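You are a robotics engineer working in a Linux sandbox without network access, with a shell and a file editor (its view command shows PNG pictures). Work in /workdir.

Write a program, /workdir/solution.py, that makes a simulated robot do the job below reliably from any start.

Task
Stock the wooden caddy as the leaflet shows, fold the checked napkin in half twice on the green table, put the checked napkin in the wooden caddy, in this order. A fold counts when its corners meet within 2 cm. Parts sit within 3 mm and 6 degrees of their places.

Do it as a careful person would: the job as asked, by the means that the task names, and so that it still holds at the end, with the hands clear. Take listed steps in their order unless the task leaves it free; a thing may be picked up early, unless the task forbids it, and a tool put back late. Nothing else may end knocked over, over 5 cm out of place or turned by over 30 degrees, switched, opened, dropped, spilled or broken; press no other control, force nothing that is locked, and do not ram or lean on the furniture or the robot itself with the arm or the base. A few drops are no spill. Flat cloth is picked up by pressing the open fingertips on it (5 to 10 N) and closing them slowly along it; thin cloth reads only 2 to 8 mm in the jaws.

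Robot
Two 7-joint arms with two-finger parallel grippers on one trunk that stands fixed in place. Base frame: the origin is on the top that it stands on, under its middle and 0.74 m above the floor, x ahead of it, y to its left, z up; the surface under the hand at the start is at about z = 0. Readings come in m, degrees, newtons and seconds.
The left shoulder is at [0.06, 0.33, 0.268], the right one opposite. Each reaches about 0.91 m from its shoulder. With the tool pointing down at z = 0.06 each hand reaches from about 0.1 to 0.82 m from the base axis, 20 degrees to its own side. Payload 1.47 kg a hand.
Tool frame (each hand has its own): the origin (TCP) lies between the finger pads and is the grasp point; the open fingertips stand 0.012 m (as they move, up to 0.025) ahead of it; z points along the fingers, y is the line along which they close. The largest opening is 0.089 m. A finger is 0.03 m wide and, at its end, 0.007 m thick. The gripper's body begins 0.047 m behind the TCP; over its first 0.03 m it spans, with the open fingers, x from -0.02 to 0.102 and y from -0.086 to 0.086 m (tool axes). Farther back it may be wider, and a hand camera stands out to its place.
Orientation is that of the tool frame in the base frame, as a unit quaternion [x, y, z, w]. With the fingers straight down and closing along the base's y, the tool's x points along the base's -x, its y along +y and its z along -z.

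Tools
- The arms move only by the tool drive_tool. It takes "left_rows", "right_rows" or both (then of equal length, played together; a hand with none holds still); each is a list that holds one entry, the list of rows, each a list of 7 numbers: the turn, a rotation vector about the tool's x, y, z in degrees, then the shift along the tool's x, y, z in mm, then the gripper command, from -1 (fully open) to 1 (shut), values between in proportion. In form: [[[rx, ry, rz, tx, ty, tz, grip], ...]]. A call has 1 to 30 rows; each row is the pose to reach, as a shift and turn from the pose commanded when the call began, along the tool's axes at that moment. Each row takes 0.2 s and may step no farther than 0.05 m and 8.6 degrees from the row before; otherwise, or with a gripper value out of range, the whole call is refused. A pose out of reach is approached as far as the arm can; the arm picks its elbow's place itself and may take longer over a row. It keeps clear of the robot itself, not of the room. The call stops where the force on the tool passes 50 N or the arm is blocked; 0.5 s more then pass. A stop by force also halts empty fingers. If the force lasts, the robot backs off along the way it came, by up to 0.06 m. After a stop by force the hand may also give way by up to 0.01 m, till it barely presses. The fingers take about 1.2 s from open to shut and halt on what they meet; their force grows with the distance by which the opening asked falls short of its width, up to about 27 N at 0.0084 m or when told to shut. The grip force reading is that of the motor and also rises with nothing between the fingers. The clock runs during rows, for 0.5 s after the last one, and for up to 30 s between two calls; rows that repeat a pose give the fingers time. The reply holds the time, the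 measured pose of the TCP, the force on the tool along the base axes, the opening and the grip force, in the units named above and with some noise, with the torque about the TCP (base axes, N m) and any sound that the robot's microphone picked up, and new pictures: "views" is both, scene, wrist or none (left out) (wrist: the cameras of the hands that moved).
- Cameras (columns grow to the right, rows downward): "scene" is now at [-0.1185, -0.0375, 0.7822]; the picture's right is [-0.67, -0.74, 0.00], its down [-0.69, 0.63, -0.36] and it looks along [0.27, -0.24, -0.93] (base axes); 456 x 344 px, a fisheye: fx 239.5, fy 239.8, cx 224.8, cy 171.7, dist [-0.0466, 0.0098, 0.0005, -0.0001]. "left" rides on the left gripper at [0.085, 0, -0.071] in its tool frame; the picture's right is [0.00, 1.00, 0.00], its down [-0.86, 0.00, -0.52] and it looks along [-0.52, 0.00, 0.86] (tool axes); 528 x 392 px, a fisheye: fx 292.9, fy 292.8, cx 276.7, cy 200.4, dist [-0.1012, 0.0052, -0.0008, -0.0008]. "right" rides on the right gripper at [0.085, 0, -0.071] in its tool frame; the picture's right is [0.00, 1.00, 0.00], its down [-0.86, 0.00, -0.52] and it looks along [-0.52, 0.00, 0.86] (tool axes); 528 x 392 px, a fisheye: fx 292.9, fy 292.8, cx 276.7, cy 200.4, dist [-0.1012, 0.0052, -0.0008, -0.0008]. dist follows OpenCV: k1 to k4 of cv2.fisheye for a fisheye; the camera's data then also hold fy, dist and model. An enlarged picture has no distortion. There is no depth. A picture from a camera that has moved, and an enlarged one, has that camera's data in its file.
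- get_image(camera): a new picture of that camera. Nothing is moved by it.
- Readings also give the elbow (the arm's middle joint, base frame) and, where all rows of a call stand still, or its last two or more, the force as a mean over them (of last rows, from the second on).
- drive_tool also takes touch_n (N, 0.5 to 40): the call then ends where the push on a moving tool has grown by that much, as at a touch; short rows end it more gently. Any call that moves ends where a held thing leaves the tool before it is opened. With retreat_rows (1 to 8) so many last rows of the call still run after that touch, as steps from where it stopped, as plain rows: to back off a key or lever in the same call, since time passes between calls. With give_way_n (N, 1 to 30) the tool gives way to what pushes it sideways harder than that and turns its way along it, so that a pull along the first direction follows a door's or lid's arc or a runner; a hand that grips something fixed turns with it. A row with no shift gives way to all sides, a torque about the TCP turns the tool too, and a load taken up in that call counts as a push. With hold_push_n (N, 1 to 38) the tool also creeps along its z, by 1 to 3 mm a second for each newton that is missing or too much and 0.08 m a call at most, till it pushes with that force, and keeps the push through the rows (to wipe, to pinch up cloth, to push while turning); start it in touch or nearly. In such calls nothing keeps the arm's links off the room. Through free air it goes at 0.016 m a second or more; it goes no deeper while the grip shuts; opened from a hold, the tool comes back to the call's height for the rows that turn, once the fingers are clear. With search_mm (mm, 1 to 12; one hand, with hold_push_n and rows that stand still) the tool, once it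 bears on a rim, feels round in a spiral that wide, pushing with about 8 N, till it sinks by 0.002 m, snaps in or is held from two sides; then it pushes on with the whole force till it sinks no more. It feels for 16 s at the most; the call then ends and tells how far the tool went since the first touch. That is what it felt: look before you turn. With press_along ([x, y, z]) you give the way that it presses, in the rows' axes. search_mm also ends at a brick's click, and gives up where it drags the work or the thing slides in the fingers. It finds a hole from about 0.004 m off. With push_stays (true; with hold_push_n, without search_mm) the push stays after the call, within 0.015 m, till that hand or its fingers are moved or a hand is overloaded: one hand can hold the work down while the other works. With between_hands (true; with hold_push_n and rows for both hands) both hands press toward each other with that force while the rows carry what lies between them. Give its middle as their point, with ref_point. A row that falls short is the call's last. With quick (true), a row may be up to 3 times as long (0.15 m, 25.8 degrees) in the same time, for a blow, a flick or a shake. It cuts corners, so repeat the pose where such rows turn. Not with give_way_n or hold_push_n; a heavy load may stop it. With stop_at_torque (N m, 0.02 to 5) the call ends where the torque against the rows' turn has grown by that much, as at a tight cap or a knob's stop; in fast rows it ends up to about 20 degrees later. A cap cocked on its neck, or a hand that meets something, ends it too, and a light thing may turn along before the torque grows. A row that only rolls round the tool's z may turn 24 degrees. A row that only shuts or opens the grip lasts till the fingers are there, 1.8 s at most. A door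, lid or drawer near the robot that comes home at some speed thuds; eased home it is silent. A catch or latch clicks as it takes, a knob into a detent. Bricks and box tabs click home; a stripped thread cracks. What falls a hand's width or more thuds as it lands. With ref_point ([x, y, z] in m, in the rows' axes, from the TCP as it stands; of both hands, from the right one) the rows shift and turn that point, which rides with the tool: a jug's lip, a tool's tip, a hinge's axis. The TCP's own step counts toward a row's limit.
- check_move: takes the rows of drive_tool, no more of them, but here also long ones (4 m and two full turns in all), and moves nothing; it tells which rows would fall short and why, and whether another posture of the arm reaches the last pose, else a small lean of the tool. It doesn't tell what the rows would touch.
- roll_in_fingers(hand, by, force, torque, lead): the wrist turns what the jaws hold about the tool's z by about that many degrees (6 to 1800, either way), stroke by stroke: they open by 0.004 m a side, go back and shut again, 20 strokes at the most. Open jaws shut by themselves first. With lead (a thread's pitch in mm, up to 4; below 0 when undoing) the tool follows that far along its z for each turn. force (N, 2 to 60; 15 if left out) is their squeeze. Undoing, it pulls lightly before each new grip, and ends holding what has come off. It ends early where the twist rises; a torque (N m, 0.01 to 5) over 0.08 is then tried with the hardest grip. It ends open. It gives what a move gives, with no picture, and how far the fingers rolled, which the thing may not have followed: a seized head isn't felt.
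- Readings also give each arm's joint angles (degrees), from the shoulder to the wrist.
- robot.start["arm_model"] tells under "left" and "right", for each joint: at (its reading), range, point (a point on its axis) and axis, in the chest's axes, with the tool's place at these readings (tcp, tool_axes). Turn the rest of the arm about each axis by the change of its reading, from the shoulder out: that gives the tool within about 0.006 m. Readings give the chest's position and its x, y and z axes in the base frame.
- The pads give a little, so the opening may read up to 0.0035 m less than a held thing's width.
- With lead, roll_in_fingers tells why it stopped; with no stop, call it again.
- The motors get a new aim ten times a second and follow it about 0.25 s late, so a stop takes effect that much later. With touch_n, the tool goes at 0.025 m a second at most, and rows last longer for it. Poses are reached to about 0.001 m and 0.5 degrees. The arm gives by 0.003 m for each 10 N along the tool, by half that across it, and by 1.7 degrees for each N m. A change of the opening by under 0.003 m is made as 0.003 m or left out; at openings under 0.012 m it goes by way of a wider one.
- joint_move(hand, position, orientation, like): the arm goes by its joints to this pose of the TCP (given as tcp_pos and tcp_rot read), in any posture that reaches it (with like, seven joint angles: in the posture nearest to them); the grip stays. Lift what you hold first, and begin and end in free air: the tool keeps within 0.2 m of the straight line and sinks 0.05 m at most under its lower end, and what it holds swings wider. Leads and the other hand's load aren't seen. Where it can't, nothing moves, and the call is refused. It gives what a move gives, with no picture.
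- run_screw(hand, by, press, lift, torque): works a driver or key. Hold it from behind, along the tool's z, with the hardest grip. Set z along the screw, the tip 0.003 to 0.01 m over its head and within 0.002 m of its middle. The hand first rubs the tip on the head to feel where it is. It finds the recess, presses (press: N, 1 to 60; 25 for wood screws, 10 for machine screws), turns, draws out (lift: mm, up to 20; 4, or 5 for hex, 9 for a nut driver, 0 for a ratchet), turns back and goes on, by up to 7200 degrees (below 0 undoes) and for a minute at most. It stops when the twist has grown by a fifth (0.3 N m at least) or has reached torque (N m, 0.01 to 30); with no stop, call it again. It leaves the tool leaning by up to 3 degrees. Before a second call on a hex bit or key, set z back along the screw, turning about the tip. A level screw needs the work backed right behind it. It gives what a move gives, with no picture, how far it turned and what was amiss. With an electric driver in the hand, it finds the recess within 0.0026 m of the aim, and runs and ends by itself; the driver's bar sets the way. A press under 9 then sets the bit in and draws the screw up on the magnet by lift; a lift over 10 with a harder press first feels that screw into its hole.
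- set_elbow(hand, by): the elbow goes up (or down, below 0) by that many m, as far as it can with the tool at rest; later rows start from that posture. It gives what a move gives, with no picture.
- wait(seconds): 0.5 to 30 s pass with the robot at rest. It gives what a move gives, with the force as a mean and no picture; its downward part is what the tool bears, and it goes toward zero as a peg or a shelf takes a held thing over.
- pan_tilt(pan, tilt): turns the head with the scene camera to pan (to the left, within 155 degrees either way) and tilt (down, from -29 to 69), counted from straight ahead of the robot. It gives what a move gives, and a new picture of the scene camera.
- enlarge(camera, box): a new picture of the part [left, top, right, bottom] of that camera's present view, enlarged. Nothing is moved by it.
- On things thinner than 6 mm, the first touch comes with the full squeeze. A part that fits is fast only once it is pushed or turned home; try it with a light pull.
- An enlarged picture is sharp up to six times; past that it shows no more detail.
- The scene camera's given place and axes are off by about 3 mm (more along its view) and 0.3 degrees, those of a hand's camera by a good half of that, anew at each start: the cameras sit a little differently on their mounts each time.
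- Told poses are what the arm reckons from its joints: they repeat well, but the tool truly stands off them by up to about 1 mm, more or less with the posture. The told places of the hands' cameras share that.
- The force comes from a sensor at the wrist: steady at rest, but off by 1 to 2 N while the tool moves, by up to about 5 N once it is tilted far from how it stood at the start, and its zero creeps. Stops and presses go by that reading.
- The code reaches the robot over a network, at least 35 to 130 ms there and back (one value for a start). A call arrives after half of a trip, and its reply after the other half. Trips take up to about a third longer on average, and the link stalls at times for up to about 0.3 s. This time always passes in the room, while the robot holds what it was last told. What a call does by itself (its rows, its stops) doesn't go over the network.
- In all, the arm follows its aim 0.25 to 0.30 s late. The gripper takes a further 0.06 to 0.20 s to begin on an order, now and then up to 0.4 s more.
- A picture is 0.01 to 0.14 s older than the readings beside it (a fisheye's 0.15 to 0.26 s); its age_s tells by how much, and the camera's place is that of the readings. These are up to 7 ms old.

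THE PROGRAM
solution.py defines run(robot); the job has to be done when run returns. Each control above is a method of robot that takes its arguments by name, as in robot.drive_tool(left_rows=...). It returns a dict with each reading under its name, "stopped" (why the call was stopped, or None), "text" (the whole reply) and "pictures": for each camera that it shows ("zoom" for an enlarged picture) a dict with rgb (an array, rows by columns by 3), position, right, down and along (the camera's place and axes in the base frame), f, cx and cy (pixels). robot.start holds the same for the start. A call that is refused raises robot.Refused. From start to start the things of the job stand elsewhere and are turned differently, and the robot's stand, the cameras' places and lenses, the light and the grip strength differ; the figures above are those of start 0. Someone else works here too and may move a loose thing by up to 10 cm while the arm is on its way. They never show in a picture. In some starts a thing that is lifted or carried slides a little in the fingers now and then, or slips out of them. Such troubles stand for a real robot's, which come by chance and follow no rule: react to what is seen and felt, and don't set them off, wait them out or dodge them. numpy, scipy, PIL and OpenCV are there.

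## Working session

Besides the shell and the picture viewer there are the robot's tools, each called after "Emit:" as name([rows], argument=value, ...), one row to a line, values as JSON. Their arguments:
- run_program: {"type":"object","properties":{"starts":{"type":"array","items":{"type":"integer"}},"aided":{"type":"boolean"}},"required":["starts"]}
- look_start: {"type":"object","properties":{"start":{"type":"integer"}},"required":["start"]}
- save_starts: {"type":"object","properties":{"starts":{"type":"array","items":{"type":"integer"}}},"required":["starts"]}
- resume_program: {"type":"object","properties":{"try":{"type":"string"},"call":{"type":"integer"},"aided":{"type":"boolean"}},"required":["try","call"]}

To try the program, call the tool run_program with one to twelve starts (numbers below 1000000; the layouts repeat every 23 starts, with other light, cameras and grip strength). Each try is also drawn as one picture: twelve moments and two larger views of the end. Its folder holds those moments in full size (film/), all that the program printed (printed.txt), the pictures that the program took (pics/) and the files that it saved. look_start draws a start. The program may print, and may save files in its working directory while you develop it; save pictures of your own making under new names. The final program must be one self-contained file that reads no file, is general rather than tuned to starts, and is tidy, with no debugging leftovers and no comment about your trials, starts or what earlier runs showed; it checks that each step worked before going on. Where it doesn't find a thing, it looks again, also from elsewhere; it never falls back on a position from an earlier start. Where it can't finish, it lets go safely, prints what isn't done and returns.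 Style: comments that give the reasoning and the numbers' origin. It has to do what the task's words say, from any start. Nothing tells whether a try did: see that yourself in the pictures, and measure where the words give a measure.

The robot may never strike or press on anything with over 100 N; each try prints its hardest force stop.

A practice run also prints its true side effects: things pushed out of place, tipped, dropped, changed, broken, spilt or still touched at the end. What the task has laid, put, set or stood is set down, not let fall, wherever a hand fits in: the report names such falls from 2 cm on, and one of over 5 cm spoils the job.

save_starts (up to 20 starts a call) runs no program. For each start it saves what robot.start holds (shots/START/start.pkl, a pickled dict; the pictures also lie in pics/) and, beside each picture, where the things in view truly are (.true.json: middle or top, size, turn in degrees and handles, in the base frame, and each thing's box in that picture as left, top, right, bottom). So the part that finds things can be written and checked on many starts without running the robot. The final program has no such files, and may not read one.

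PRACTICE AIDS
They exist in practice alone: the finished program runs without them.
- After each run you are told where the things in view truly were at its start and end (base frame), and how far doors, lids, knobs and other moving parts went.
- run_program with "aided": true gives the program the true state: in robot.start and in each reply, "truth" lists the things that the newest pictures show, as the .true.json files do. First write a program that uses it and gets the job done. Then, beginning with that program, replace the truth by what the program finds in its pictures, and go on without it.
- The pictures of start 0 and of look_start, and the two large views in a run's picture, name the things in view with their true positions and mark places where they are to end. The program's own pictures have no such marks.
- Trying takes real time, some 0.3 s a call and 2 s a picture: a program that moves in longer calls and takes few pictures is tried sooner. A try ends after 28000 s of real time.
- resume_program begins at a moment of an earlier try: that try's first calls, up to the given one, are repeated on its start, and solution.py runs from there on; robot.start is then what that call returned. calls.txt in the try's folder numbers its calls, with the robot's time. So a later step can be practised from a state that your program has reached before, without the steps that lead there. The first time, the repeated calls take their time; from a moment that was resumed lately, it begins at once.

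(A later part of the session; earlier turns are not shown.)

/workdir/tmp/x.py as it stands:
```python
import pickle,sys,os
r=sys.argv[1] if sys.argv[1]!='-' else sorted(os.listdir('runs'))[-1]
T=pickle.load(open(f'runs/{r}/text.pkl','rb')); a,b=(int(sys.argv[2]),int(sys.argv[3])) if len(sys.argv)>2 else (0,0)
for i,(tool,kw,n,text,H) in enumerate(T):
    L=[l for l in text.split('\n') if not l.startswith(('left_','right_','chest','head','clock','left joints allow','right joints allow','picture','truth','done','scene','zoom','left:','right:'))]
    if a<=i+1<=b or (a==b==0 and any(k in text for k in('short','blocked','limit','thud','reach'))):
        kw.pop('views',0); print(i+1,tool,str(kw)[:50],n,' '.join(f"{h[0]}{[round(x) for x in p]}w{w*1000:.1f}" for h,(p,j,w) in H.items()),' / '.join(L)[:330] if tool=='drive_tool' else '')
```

```bash
cd /workdir && ls && wc -l src/*.py && cat build.sh && python3 tmp/x.py 144_start227 15 75 2>&1 | cut -c1-260 | head -90
```

```text
build.sh
dev
mk.sh
mkp.sh
pics
runs
shots
solution.py
sp.sh
src
start0
tmp
   10 src/00_head.py
  180 src/10_base.py
  108 src/20_view.py
  115 src/30_caddy.py
  183 src/40_bottles.py
  363 src/50_stock.py
  148 src/60_cloth.py
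   92 src/70_hands.py
  465 src/80_fold.py
   23 src/90_run.py
 1687 total
#!/bin/bash
cd /workdir; cat src/*.py | grep -v '# DEV$' > solution.py; python3 -c "import solution"; grep -n "note(\|stage(\|TUNE\|T('" solution.py; awk 'length>125{print "long",NR,length}' solution.py; wc solution.py
15 get_image {'camera': 'right'} [] l[-42, 467, 380]w88.7 r[-721, 156, 280]w88.7 
16 drive_tool {} [7] l[-42, 467, 380]w88.7 r[-777, 304, 159]w54.9 
17 get_image {'camera': 'right'} [] l[-42, 467, 380]w88.7 r[-777, 304, 159]w54.9 
18 drive_tool {} [4] l[-42, 467, 380]w88.7 r[-716, 298, 160]w54.9 
19 get_image {'camera': 'right'} [] l[-42, 467, 380]w88.7 r[-716, 298, 160]w54.9 
20 drive_tool {} [1] l[-42, 467, 380]w88.7 r[-717, 297, 141]w54.9 
21 drive_tool {'touch_n': 6} [2] l[-42, 467, 380]w88.7 r[-717, 297, 64]w54.9 
22 drive_tool {} [1] l[-42, 467, 380]w88.7 r[-716, 297, 64]w29.5 
23 drive_tool {} [4] l[-42, 467, 380]w88.7 r[-717, 297, 206]w0.0 stopped in row 4 (right hand): the held thing left the tool; the commanded pose is now the measured one
24 drive_tool {} [1] l[-42, 467, 380]w88.7 r[-717, 297, 206]w48.4 
25 drive_tool {} [1] l[-42, 467, 380]w88.7 r[-717, 297, 206]w48.4 
26 drive_tool {} [4] l[-42, 467, 380]w88.7 r[-777, 302, 160]w55.2 
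27 get_image {'camera': 'right'} [] l[-42, 467, 380]w88.7 r[-777, 302, 160]w55.2 
28 drive_tool {} [4] l[-42, 467, 380]w88.7 r[-716, 297, 160]w55.2 
29 get_image {'camera': 'right'} [] l[-42, 467, 380]w88.7 r[-716, 297, 160]w55.2 
30 drive_tool {} [2] l[-42, 467, 380]w88.7 r[-716, 297, 205]w55.2 
31 joint_move {'hand': 'right', 'position': [0.6592592900302432, [] l[-42, 467, 380]w88.7 r[-678, 254, 205]w55.2 
32 drive_tool {} [5] l[-42, 467, 380]w88.7 r[-767, 300, 204]w88.7 
33 get_image {'camera': 'right'} [] l[-42, 467, 380]w88.7 r[-767, 300, 204]w88.7 
34 drive_tool {} [1] l[-42, 467, 380]w88.7 r[-767, 301, 205]w88.7 
35 joint_move {'hand': 'right', 'position': [0.6582700584675958, [] l[-42, 467, 380]w88.7 r[-666, 264, 205]w88.7 
36 drive_tool {} [4] l[-42, 467, 380]w88.7 r[-728, 283, 205]w88.7 
37 get_image {'camera': 'right'} [] l[-42, 467, 380]w88.7 r[-728, 283, 205]w88.7 
38 drive_tool {} [5] l[-42, 467, 380]w88.7 r[-817, 266, 166]w54.9 right hand out of reach, approached as far as the arm can: row 3 (row 3: the arm is stretched; short by 0.019 m and 0.0 degrees)
39 get_image {'camera': 'right'} [] l[-42, 467, 380]w88.7 r[-817, 266, 166]w54.9 
40 drive_tool {} [4] l[-42, 467, 380]w88.7 r[-774, 258, 160]w54.9 
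41 get_image {'camera': 'right'} [] l[-42, 467, 380]w88.7 r[-774, 258, 160]w54.9 
42 drive_tool {} [1] l[-42, 467, 380]w88.7 r[-772, 256, 141]w54.9 
43 drive_tool {'touch_n': 6} [2] l[-42, 467, 380]w88.7 r[-772, 257, 64]w54.9 
44 drive_tool {} [1] l[-42, 467, 380]w88.7 r[-773, 257, 64]w29.5 
45 drive_tool {} [4] l[-42, 467, 380]w88.7 r[-773, 257, 205]w29.5 
46 drive_tool {} [1] l[-42, 467, 380]w88.7 r[-773, 257, 205]w29.5 
47 drive_tool {} [8] l[-42, 467, 380]w88.7 r[-630, 116, 111]w29.5 
48 drive_tool {'touch_n': 4} [3] l[-42, 467, 380]w88.7 r[-630, 116, 62]w29.5 stopped in row 2 (right hand): the force on the tool changed by as much as was asked; the commanded pose now lies on the row's line, as far along as the tool got
49 drive_tool {} [1] l[-42, 467, 380]w88.7 r[-630, 117, 62]w47.7 
50 drive_tool {} [3] l[-42, 467, 380]w88.7 r[-630, 117, 160]w47.7 
51 drive_tool {} [2] l[-42, 467, 380]w88.7 r[-630, 117, 206]w47.7 
52 joint_move {'hand': 'right', 'position': [0.6581933726623275, [] l[-42, 467, 380]w88.7 r[-666, 265, 205]w47.7 
53 drive_tool {} [4] l[-42, 467, 380]w88.7 r[-727, 283, 205]w88.7 
54 get_image {'camera': 'right'} [] l[-42, 467, 380]w88.7 r[-727, 283, 205]w88.7 
55 drive_tool {} [1] l[-42, 467, 380]w88.7 r[-727, 283, 205]w88.7 
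56 joint_move {'hand': 'right', 'position': [0.6581963801572159, [] l[-42, 467, 380]w88.7 r[-666, 265, 205]w88.7 
57 drive_tool {} [7] l[-42, 467, 380]w88.7 r[-678, 280, 90]w48.0 
58 drive_tool {'touch_n': 4} [2] l[-42, 467, 380]w88.7 r[-678, 280, 31]w47.7 stopped in row 2 (right hand): the force on the tool changed by as much as was asked; the commanded pose now lies on the row's line, as far along as the tool got
59 drive_tool {} [1] l[-42, 467, 380]w88.7 r[-678, 279, 34]w48.0 
60 drive_tool {} [1] l[-42, 467, 380]w88.7 r[-676, 280, 35]w37.2 
61 drive_tool {} [1] l[-42, 467, 380]w88.7 r[-676, 280, 35]w47.7 
62 drive_tool {} [4] l[-42, 467, 380]w88.7 r[-677, 279, 159]w47.7 
63 drive_tool {} [2] l[-42, 467, 380]w88.7 r[-677, 278, 205]w47.7 
64 joint_move {'hand': 'right', 'position': [0.6581963801572159, [] l[-42, 467, 380]w88.7 r[-666, 265, 205]w47.7 
65 drive_tool {} [4] l[-42, 467, 380]w88.7 r[-728, 284, 206]w88.7 
66 get_image {'camera': 'right'} [] l[-42, 467, 380]w88.7 r[-728, 284, 206]w88.7 
67 drive_tool {} [1] l[-42, 467, 380]w88.7 r[-728, 284, 205]w88.7 
68 joint_move {'hand': 'right', 'position': [0.6582737349950887, [] l[-42, 467, 380]w88.7 r[-667, 264, 206]w88.7 
69 drive_tool {} [8] l[-42, 467, 380]w88.7 r[-678, 278, 89]w48.0 
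70 drive_tool {'touch_n': 4} [2] l[-42, 467, 380]w88.7 r[-678, 279, 31]w48.0 stopped in row 2 (right hand): the force on the tool changed by as much as was asked; the commanded pose now lies on the row's line, as far along as the tool got
71 drive_tool {} [1] l[-42, 467, 380]w88.7 r[-679, 279, 36]w48.0 
72 drive_tool {} [1] l[-42, 467, 380]w88.7 r[-677, 280, 35]w37.2 
73 drive_tool {} [1] l[-42, 467, 380]w88.7 r[-677, 280, 35]w47.7 
74 drive_tool {} [4] l[-42, 467, 380]w88.7 r[-679, 279, 160]w47.7 
75 drive_tool {} [2] l[-42, 467, 380]w88.7 r[-678, 279, 204]w47.7 
```

```bash
cd /workdir && cat src/50_stock.py
```

```text
class Workplace:
    """What the steps share: the arms, the cameras and where the caddy was last seen."""

    # Out of the head camera's way and over free table, clear of the leaflet's height (0.265 m) on the right.
    PARK = {"left": np.array([0.36, 0.30, 0.24]), "right": np.array([0.42, -0.36, 0.34])}
    HEAD_POSES = [(0, 69), (-50, 60), (50, 60), (-100, 60), (100, 60)]      # the first covers both arms' reach

    def __init__(self, robot):
        self.rig = Rig(robot)
        self.mount = {hand: np.zeros(6) for hand in HANDS}
        self.caddy = None

    def look(self, hand):
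        return View(self.rig.call("get_image", camera=hand)["pictures"][hand]).remount(self.mount[hand])

    def look_with_head(self, pan, tilt):
        self.rig.call("pan_tilt", pan=pan, tilt=tilt)
        self.rig.call("wait", seconds=0.5)                  # pictures lag, and the head has to be at rest
        return View(self.rig.call("get_image", camera="scene")["pictures"]["scene"])

    def unfold_arms(self):
        """From any posture into the elbow-up one. A joint move may sag by 5 cm, so it starts high."""
        self.rig.move({hand: [(at(self.rig.pos(hand), 0.38), self.rig.rot(hand))] for hand in HANDS})
        for hand in HANDS:
            self.rig.swing(hand, at(self.PARK[hand], 0.38), way(180))

    def park(self):
        """Up till the fingertips clear the bottles, then by the joints, since the wrists may have to unwind."""
        rig = self.rig
        rig.move({hand: [(at(rig.pos(hand), max(0.22, rig.pos(hand)[2])), rig.rot(hand))] for hand in HANDS})
        if apart(rig.pos("left"), rig.pos("right")) < 0.3:  # too near each other to turn
            first = min(HANDS, key=lambda hand: apart(rig.pos(hand), self.PARK[hand]))
            rig.go(first, self.PARK[first])
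        for hand in HANDS:
            rig.swing(hand, self.PARK[hand], way(150))

    def find_caddy(self, first=0):
        """Finds the caddy by its empty holes, to about a centimetre."""
        roughly = self.caddy and self.caddy.along
        reach = Grid([0.35, 0, BLOCK_TOP], (0.55, 0.8), 0.002)
        views = chain(map(self.look, HANDS[::-1] if self.caddy else ()),
                      (self.look_with_head(*pose) for pose in self.HEAD_POSES), map(self.look, HANDS))
        for view in views:
            caddy = search_caddy(view, reach, first, roughly)
            if caddy:
                self.caddy = caddy
                return
        raise Trouble("I can't find the caddy's holes")


class Stocker:
    """Puts the seven things in their holes with the hand on the caddy's side."""

    GRIP = 0.056           # TCP above the foot: the gripper's body then clears the 0.101 m tall neighbours
    HOVER = 0.16           # open fingertips pass over the bottles
    CARRY = 0.205          # a held bottle passes over them even after sliding by 4 cm
    SURVEY = 0.28
    FREE = (0.425, 0.35)   # from the tray's middle to the wall behind the board, and to the leaflet behind the holes

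    def __init__(self, place):
        self.place, self.rig = place, place.rig
        self.hand = "right" if place.caddy.middle[1] < 0 else "left"
        self.standing = {}                                  # kind: foot, of those not yet stocked
        self.fumbled = False                                # from then on, things may have fallen over

    @property
    def facing(self):
        """The camera then stands over the empty holes, and the fingers close across the row.

        Gripped square to the row, the bottles creep round by 5.6 degrees; turned so far, the hand keeps them true."""
        return way(heading(-self.place.caddy.along) + 5.6)

    def view_from(self, pos, facing=None, **options):
        self.rig.go(self.hand, pos, down(self.facing if facing is None else facing), rest=2, **options)
        return self.place.look(self.hand)

    def calibrate(self):
        """The holes leave 1 mm of play, less than the hand camera's error; so that is measured first."""
        place = self.place
        for _ in range(3):
            spot, sightings = at(place.caddy.middle, 0.22), []
            for facing in (-self.facing, self.facing):
                self.rig.swing(self.hand, at(spot, 0.28), facing)
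                view = self.view_from(spot, facing)
                sightings.append((view, measure_holes(view, place.caddy)))
            if all(len(centres) >= 3 for _, centres in sightings):
                place.mount[self.hand] = fit_mount(sightings, place.caddy)
                place.caddy = place.caddy.fitted({**sightings[0][1], **sightings[1][1]})
                return
            self.rig.go(self.hand, place.PARK[self.hand])
            place.find_caddy()
        raise Trouble("I can't see the caddy's holes from close by")

    def survey(self, kind, attempt):
        """Looks from above for all that is still to stock, around the caddy until `kind` shows."""
        caddy, todo = self.place.caddy, LEAFLET[LEAFLET.index(kind):]
        spots = [caddy.tray + far * caddy.along + side * caddy.front
                 for far in (-0.2, -0.1, 0.05, 0.2) for side in (-0.04, 0.08)]
        self.standing, ratings, fallen = {}, dict.fromkeys(todo, 0.25), []
        for spot in np.roll(spots, -attempt, 0):
            if 0.25 < apart(spot, SHOULDER[self.hand]) < 0.7:
                self.rig.go(self.hand, at(self.rig.pos(self.hand), self.SURVEY))
                view = self.view_from(at(spot, self.SURVEY))
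                for each, (foot, rating) in search_bottles(view, todo, spot, 0.24, caddy).items():
                    if rating > ratings[each]:
                        self.standing[each], ratings[each] = foot, rating
                if kind in self.standing:
                    return
                fallen.append(self.fumbled and search_lying(view, kind, spot, 0.2))
        for _, middle, _ in sorted(filter(None, fallen), key=lambda lying: -lying[0])[:3]:
            if kind not in self.standing:
                self.stand_up(kind, middle)

    def grip_facing(self, kind):
        """A turn of the hand at which the open fingers, 5 cm to each side with their links, have room."""
        foot = self.standing[kind]
        others = np.array([at(p - foot) for each, p in self.standing.items() if each is not kind] + [[1, 1, 0]])

        def room(facing):
            return np.hypot(others @ facing, np.maximum(np.abs(others @ left_of(facing)) - 0.045, 0)).min()

        facings = [way(heading(self.facing) + turn) for turn in (0, 20, -20, 40, -40, 60, -60, 80, -80, 100, -100)]
        return max((f for f in facings if abs(self.rig.wrist_angle(self.hand, foot, f)) < 165),
                   key=lambda facing: min(room(facing), 0.025))

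    def locate(self, kind):
        """Ends with the open hand over the thing, just seen there; returns its foot."""
        guess = None
        for attempt in range(8):
            if kind not in self.standing:
                self.survey(kind, attempt)
            if kind not in self.standing and self.fumbled and guess is not None:
                self.uncover(kind, guess)
            if kind not in self.standing:
                break
            guess, facing = self.standing[kind], self.grip_facing(kind)
            over = at(guess, self.HOVER)
            views = [self.view_from(over + ahead * facing, facing, opening=0.055) for ahead in (0.06, 0)]
            foot, rating = search_bottles(views[1], [kind], guess, 0.04, self.place.caddy)[kind]
            note('rated', kind, rating)  # DEV
            if rating < kind.least:
                del self.standing[kind]
            else:
                self.standing[kind] = foot = snap_bottle(views, kind, foot)
                if apart(foot, guess) < 0.012:              # else it has been moved, maybe between the views
                    return foot
            if attempt or kind not in self.standing:
                self.stand_up(kind, guess)
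        raise Trouble(f"I can't find the {kind.name} standing anywhere")

    def holds(self):
        """Body or, after a slide, shoulder."""
        return 0.014 < self.rig.width(self.hand) < 0.034

    def pick(self, kind):
        rig, hand = self.rig, self.hand
        foot = self.locate(kind)
        rig.go(hand, at(foot, self.HOVER - 0.02))
        rig.go(hand, foot + self.GRIP * UP, touch_n=6)
        if rig.pos(hand)[2] < foot[2] + self.GRIP + 0.004:  # nothing was in the fingers' way
            rig.stay(hand, opening=0)
        if self.holds():
            return self.lift()
        self.withdraw()
        self.stand_up(kind, foot)
        return False

    def lift(self):
        """Goes up with the fingers shut; tells whether the thing has come along."""
        if self.holds() and not self.rig.go(self.hand, at(self.rig.pos(self.hand), self.CARRY)) and self.holds():
            return True
        self.withdraw()
        return False

    def set_down(self, spot, rot):
        """Lowers what the hand holds till it touches, and lets go."""
        rig, hand = self.rig, self.hand
        rig.go(hand, at(rig.pos(hand), self.CARRY))
        rig.move({hand: [(at(spot, z), rot) for z in (self.CARRY, 0.11)]})
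        rig.go(hand, at(spot, 0.02), touch_n=4)
        self.withdraw()

    def within(self, points, margin=0.11):
        """The nearest points that far from the wall and the leaflet; the hand's body needs 0.11 m to turn."""
        caddy = self.place.caddy
        axes = np.array([caddy.along, caddy.front])
        return points + np.maximum((caddy.tray - points) @ axes.T + margin - self.FREE, 0) @ axes

    def has_room(self, spot, facing):
        corners = spot + lattice([0.05 * facing, -0.11 * facing], span(left_of(facing), 0.09, 2))
        return np.allclose(self.within(corners, 0), corners)

    def turn_to(self, spot, facing):
        """By the joints, since the wrist may have to unwind, and not so far out that the arm is stretched."""
        shoulder = SHOULDER[self.hand]
        spot = shoulder + (spot - shoulder) * min(1, 0.6 / apart(spot, shoulder))
        self.rig.go(self.hand, self.within(at(self.rig.pos(self.hand), self.CARRY)))
        self.rig.swing(self.hand, self.within(at(spot, self.CARRY)), facing)

    def pick_lying(self, spot, facing, tilt=0):
        """Feels for the surface that the thing lies on, and grips just above that."""
        rig, hand = self.rig, self.hand
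        self.turn_to(spot, facing)
        rot = lean(down(facing), facing, tilt)
        if rig.move({hand: [(at(spot, z), rot) for z in (0.17, 0.09)]}, step=0.02, opening=0.048):
            raise Trouble("the hand has no room over a thing that has fallen over")
        rig.go(hand, at(spot, 0.015), touch_n=4)
        rig.shift([hand], 0.004 * UP)
        rig.stay(hand, opening=0)
        return self.lift()

    def fetch_from_wall(self, middle, facing, to):
        """No finger fits between the wall and a shaker that has rolled there, but its length fits in the open hand.

        The lean keeps the wrist off the wall; any more would bring the camera down to the table."""
        rig, hand = self.rig, self.hand
        grip, rot = at(middle - 0.002 * facing, 0.015), lean(down(facing), -facing, 25)
        self.turn_to(middle, facing)
        rig.move({hand: [(grip + z * UP - 0.04 * facing, rot) for z in (0.18, 0.085)]}, step=0.02, opening=FULL_OPEN)
        rig.go(hand, grip, touch_n=4)
        rig.shift([hand], 0.003 * UP)
        rig.stay(hand, opening=0)
        rig.shift([hand], 0.06 * UP - 0.03 * facing, step=0.02)
        note('ends', rig.width(hand))  # DEV
        if rig.width(hand) < 0.07:
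            self.withdraw()
            return middle
        self.set_down(to, down(self.facing))
        return to

    def in_the_way(self, spot, facing):
        """Those that stand under the gripper's body when it reaches down to a lying one."""
        return [kind for kind, foot in self.standing.items()
                if -0.14 < (foot - spot) @ facing < 0.04 and abs((foot - spot) @ left_of(facing)) < 0.1]

    def set_aside(self, kind, away_from):
        """Stands what the hand holds at the board's end of the tray, in rows as wide apart as the fingers need."""
        caddy = self.place.caddy
        spots = [caddy.tray - far * caddy.along + side * caddy.front
                 for far, side in ((0.11, 0), (0.11, 0.08), (0.11, -0.08), (0.055, 0.04), (0.055, -0.04))]
        spot = max(spots, key=lambda spot: (all(apart(spot, foot) > 0.04 for foot in self.standing.values()),
                                            apart(spot, away_from)))
        self.set_down(spot, down(self.facing))
        self.standing[kind] = spot

    def stand_up(self, kind, around):
        """If it has fallen over near there, lays it in the tray, where there is room to turn it upright."""
        if not self.fumbled:
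            return
        rig, hand, caddy = self.rig, self.hand, self.place.caddy
        bench = caddy.tray + 0.06 * caddy.along + 0.05 * caddy.front
        for _ in range(12):
            self.turn_to(around, self.facing)
            view = self.view_from(self.within(at(around, self.CARRY) + 0.05 * self.facing), opening=FULL_OPEN)
            lying = search_lying(view, kind, around, 0.1)
            if not lying or apart(self.within(lying[1], 0), lying[1]) > 0:      # wall and leaflet are as white as salt
                return
            self.standing.pop(kind, None)
            guess, (_, around, axis) = around, lying
            if apart(around, guess) > 0.02:                 # seen aslant, it may as well be a standing one
                continue
            if apart(around, bench) < 0.03 and axis @ caddy.front < -0.9:
                # Half of the quarter turn goes to each side, and the high grip keeps the camera off the floor.
                if self.pick_lying(around + 0.022 * axis, axis, 45):
                    spot = bench - 0.09 * caddy.front
                    self.set_down(spot, lean(down(axis), -axis, 45))
                    rig.go(hand, at(spot, self.CARRY), down(axis))
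                    self.standing[kind] = spot + 0.015 * axis
                    return
                continue
            facings = [facing for facing in (axis, -axis) if self.has_room(around, facing)]
            to_wall = left_of(axis) * -np.sign(left_of(axis) @ caddy.along)
            if not facings and (kind.profile is not SHAKER or to_wall @ caddy.along > -0.85):
                break
            facing = min(facings or [to_wall], key=lambda facing: (abs(rig.wrist_angle(hand, around, facing)) > 165,
                                                                   len(self.in_the_way(around, facing))))
            blocking = self.in_the_way(around, facing)
            if blocking:
                if self.pick(blocking[0]):
                    self.set_aside(blocking[0], around)
            elif not facings:
                around = self.fetch_from_wall(around + (SHAKER[-1, 0] / 2 - BODY_MIDDLE) * axis, facing, bench)
            elif self.pick_lying(around, facing):
                around, facing = bench, -(facing @ axis) * caddy.front
                self.turn_to(bench, facing)
                self.set_down(bench, down(facing))
        raise Trouble(f"the {kind.name} has fallen over, and I can't stand it up")

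    def uncover(self, kind, around):
        """Fallen among others, it is hidden by them and mirrors their colours; so they are set aside one by one."""
        near = {other: apart(foot, around) for other, foot in self.standing.items() if apart(foot, around) < 0.1}
        for other in sorted(near, key=near.get):
            if self.pick(other):
                self.set_aside(other, around)
            self.stand_up(kind, around)
            if kind in self.standing:
                return

    def withdraw(self):
        self.rig.stay(self.hand, opening=0.048 if self.rig.width(self.hand) < 0.07 else FULL_OPEN)
        self.rig.go(self.hand, at(self.rig.pos(self.hand), max(self.HOVER, self.rig.pos(self.hand)[2])))

    def insert(self, kind, number):
        """Sets the held thing down on the floor of its hole; False if it left the hand or won't go in."""
        place, rig, hand = self.place, self.rig, self.hand
        for _ in range(3):
            rig.go(hand, at(rig.pos(hand), self.CARRY))
            view = self.view_from(at(place.caddy.hole(number), self.CARRY))
            if not self.holds():
                return False
            centres = measure_holes(view, place.caddy, number)
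            if number not in centres:
                rig.go(hand, at(place.caddy.middle, self.SURVEY), rest=2)
                place.find_caddy(number)
                continue
            place.caddy = place.caddy.fitted(centres)
            foot = held_foot(view, kind, rig.pos(hand), rig.rot(hand))
            rot = down(self.facing)
            seat = at(place.caddy.hole(number), HOLE_FLOOR) - rot.apply(foot)
            # The second, short move takes out what the first leaves over.
            rig.go(hand, at(seat, 0.14), rot)
            rig.go(hand, at(seat, 0.135), rot)
            rig.go(hand, seat - 0.007 * UP, rot, touch_n=5)
            halfway = seat[2] + (BLOCK_TOP - HOLE_FLOOR) / 2
            if self.holds() and rig.pos(hand)[2] > halfway:             # it stands on the rim
                rig.stay(hand, 3, hold_push_n=5, search_mm=4)
            if self.holds() and rig.pos(hand)[2] < halfway:
                return True
        return False

    def stands_in_hole(self, kind, number):
        """From above, its top hides the hole's wooden floor, and the caddy is still where it was."""
        caddy = self.place.caddy
        hole = caddy.hole(number)
        view = self.view_from(at(hole, self.CARRY) + 0.05 * self.facing)
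        top = view.sample(at(hole, HOLE_FLOOR + kind.profile[-1, 0]) + level_shifts(0.004, 5))
        block = view.sample(hole + lattice(span(caddy.front, 0.018, 2), span(caddy.along, 0.015, 2)))
        note('stands', woodness(top).mean(), woodness(block).mean(), len(measure_holes(view, caddy, number + 1)))  # DEV
        return woodness(top).mean() < 0.3 < woodness(block).mean() and (
            number == HOLES - 1 or number + 1 in measure_holes(view, caddy, number + 1))

    def stock(self, kind, number):
        for _ in range(8):
            if self.pick(kind):
                del self.standing[kind]
                seated = self.insert(kind, number)
                if not seated and self.holds():             # askew in the fingers, maybe: it needs a fresh grip
                    self.set_aside(kind, self.place.caddy.hole(number))
                else:
                    self.withdraw()
                if seated and self.stands_in_hole(kind, number):
                    return
            self.fumbled = True
        raise Trouble(f"I can't get the {kind.name} into its hole")

    def put_down(self):
        """Stands a thing that is still in the hand on the tray's floor."""
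        if self.holds() and self.rig.opening[self.hand] == 0:
            self.set_down(self.place.caddy.tray, down(self.facing))
        else:
            self.withdraw()
```

```bash
cd /workdir && python3 tmp/x.py 144_start227 76 400 2>&1 | cut -c1-200 | grep -n "stopped\|w29\|w3[0-9]" | head -60; ls runs/144_start227; ls runs/144_start227/pics | head -40; cat runs/144_start227/printed.txt | cut -c1-200 | head -40
```

```text
7:82 drive_tool {'touch_n': 4} [2] l[-42, 467, 380]w88.7 r[-678, 278, 31]w48.4 stopped in row 2 (right hand): the force on the tool changed by as much as was asked; the commanded pose now lies on the ro
9:84 drive_tool {} [1] l[-42, 467, 380]w88.7 r[-676, 278, 36]w37.2 
19:94 drive_tool {'touch_n': 4} [2] l[-42, 467, 380]w88.7 r[-678, 279, 31]w48.0 stopped in row 2 (right hand): the force on the tool changed by as much as was asked; the commanded pose now lies on the ro
21:96 drive_tool {} [1] l[-42, 467, 380]w88.7 r[-677, 279, 35]w37.2 
31:106 drive_tool {'touch_n': 4} [2] l[-42, 467, 380]w88.7 r[-680, 278, 31]w48.4 stopped in row 2 (right hand): the force on the tool changed by as much as was asked; the commanded pose now lies on the r
33:108 drive_tool {} [1] l[-42, 467, 380]w88.7 r[-678, 278, 35]w37.5 
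43:118 drive_tool {'touch_n': 4} [2] l[-42, 467, 380]w88.7 r[-679, 278, 31]w48.4 stopped in row 2 (right hand): the force on the tool changed by as much as was asked; the commanded pose now lies on the r
45:120 drive_tool {} [1] l[-42, 467, 380]w88.7 r[-678, 278, 35]w37.2 
55:130 drive_tool {'touch_n': 4} [2] l[-42, 467, 380]w88.7 r[-680, 279, 31]w47.7 stopped in row 2 (right hand): the force on the tool changed by as much as was asked; the commanded pose now lies on the r
57:132 drive_tool {} [1] l[-42, 467, 380]w88.7 r[-678, 279, 35]w37.5 
67:142 drive_tool {'touch_n': 4} [2] l[-42, 467, 380]w88.7 r[-680, 279, 31]w48.4 stopped in row 2 (right hand): the force on the tool changed by as much as was asked; the commanded pose now lies on the r
69:144 drive_tool {} [1] l[-42, 467, 380]w88.7 r[-678, 280, 35]w37.2 
79:154 drive_tool {'touch_n': 4} [2] l[-42, 467, 380]w88.7 r[-682, 280, 31]w47.7 stopped in row 2 (right hand): the force on the tool changed by as much as was asked; the commanded pose now lies on the r
81:156 drive_tool {} [1] l[-42, 467, 380]w88.7 r[-679, 280, 35]w37.2 
91:166 drive_tool {'touch_n': 4} [2] l[-42, 467, 380]w88.7 r[-680, 279, 31]w48.4 stopped in row 2 (right hand): the force on the tool changed by as much as was asked; the commanded pose now lies on the r
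93:168 drive_tool {} [1] l[-42, 467, 380]w88.7 r[-679, 279, 35]w37.2 
calls.txt
film
film.png
log.pkl
pics
printed.txt
solution.py
text.pkl
000_left.json
000_left.png
000_right.json
000_right.png
000_scene.json
000_scene.png
005_scene.json
005_scene.png
007_scene.json
007_scene.png
010_right.json
010_right.png
014_right.json
014_right.png
017_right.json
017_right.png
020_right.json
020_right.png
022_right.json
022_right.png
032_right.json
032_right.png
034_right.json
034_right.png
039_right.json
039_right.png
044_right.json
044_right.png
046_right.json
046_right.png
048_right.json
048_right.png
065_right.json
065_right.png
080_right.json
080_right.png
096_right.json
096_right.png
111_right.json
111_right.png
I have to stop: the salt has fallen over, and I can't stand it up. Not done: stocking the salt, stocking the pepper, stocking the hot sauce, stocking the mild sauce, stocking the smoky sauce, stocking
STOP stopped in row 4 (right hand): the held thing left the tool; the comma Rsalt0.21 
 L salt 0.86 -679,278 -136  
 L salt 0.87 -677,278 -136  short@38 
 L salt 0.88 -678,279 -134  
 L salt 0.86 -679,278 -134  
 L salt 0.86 -678,278 -136  
 L salt 0.86 -678,278 -136  
 L salt 0.86 -680,278 -138  
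 L salt 0.86 -679,278 -136  
 L salt 0.86 -681,278 -138  
 L salt 0.86 -680,279 -136  
 L salt 0.87 -681,279 -134  
 L salt 0.87 -681,278 -134  elb-265@13 real 450
```

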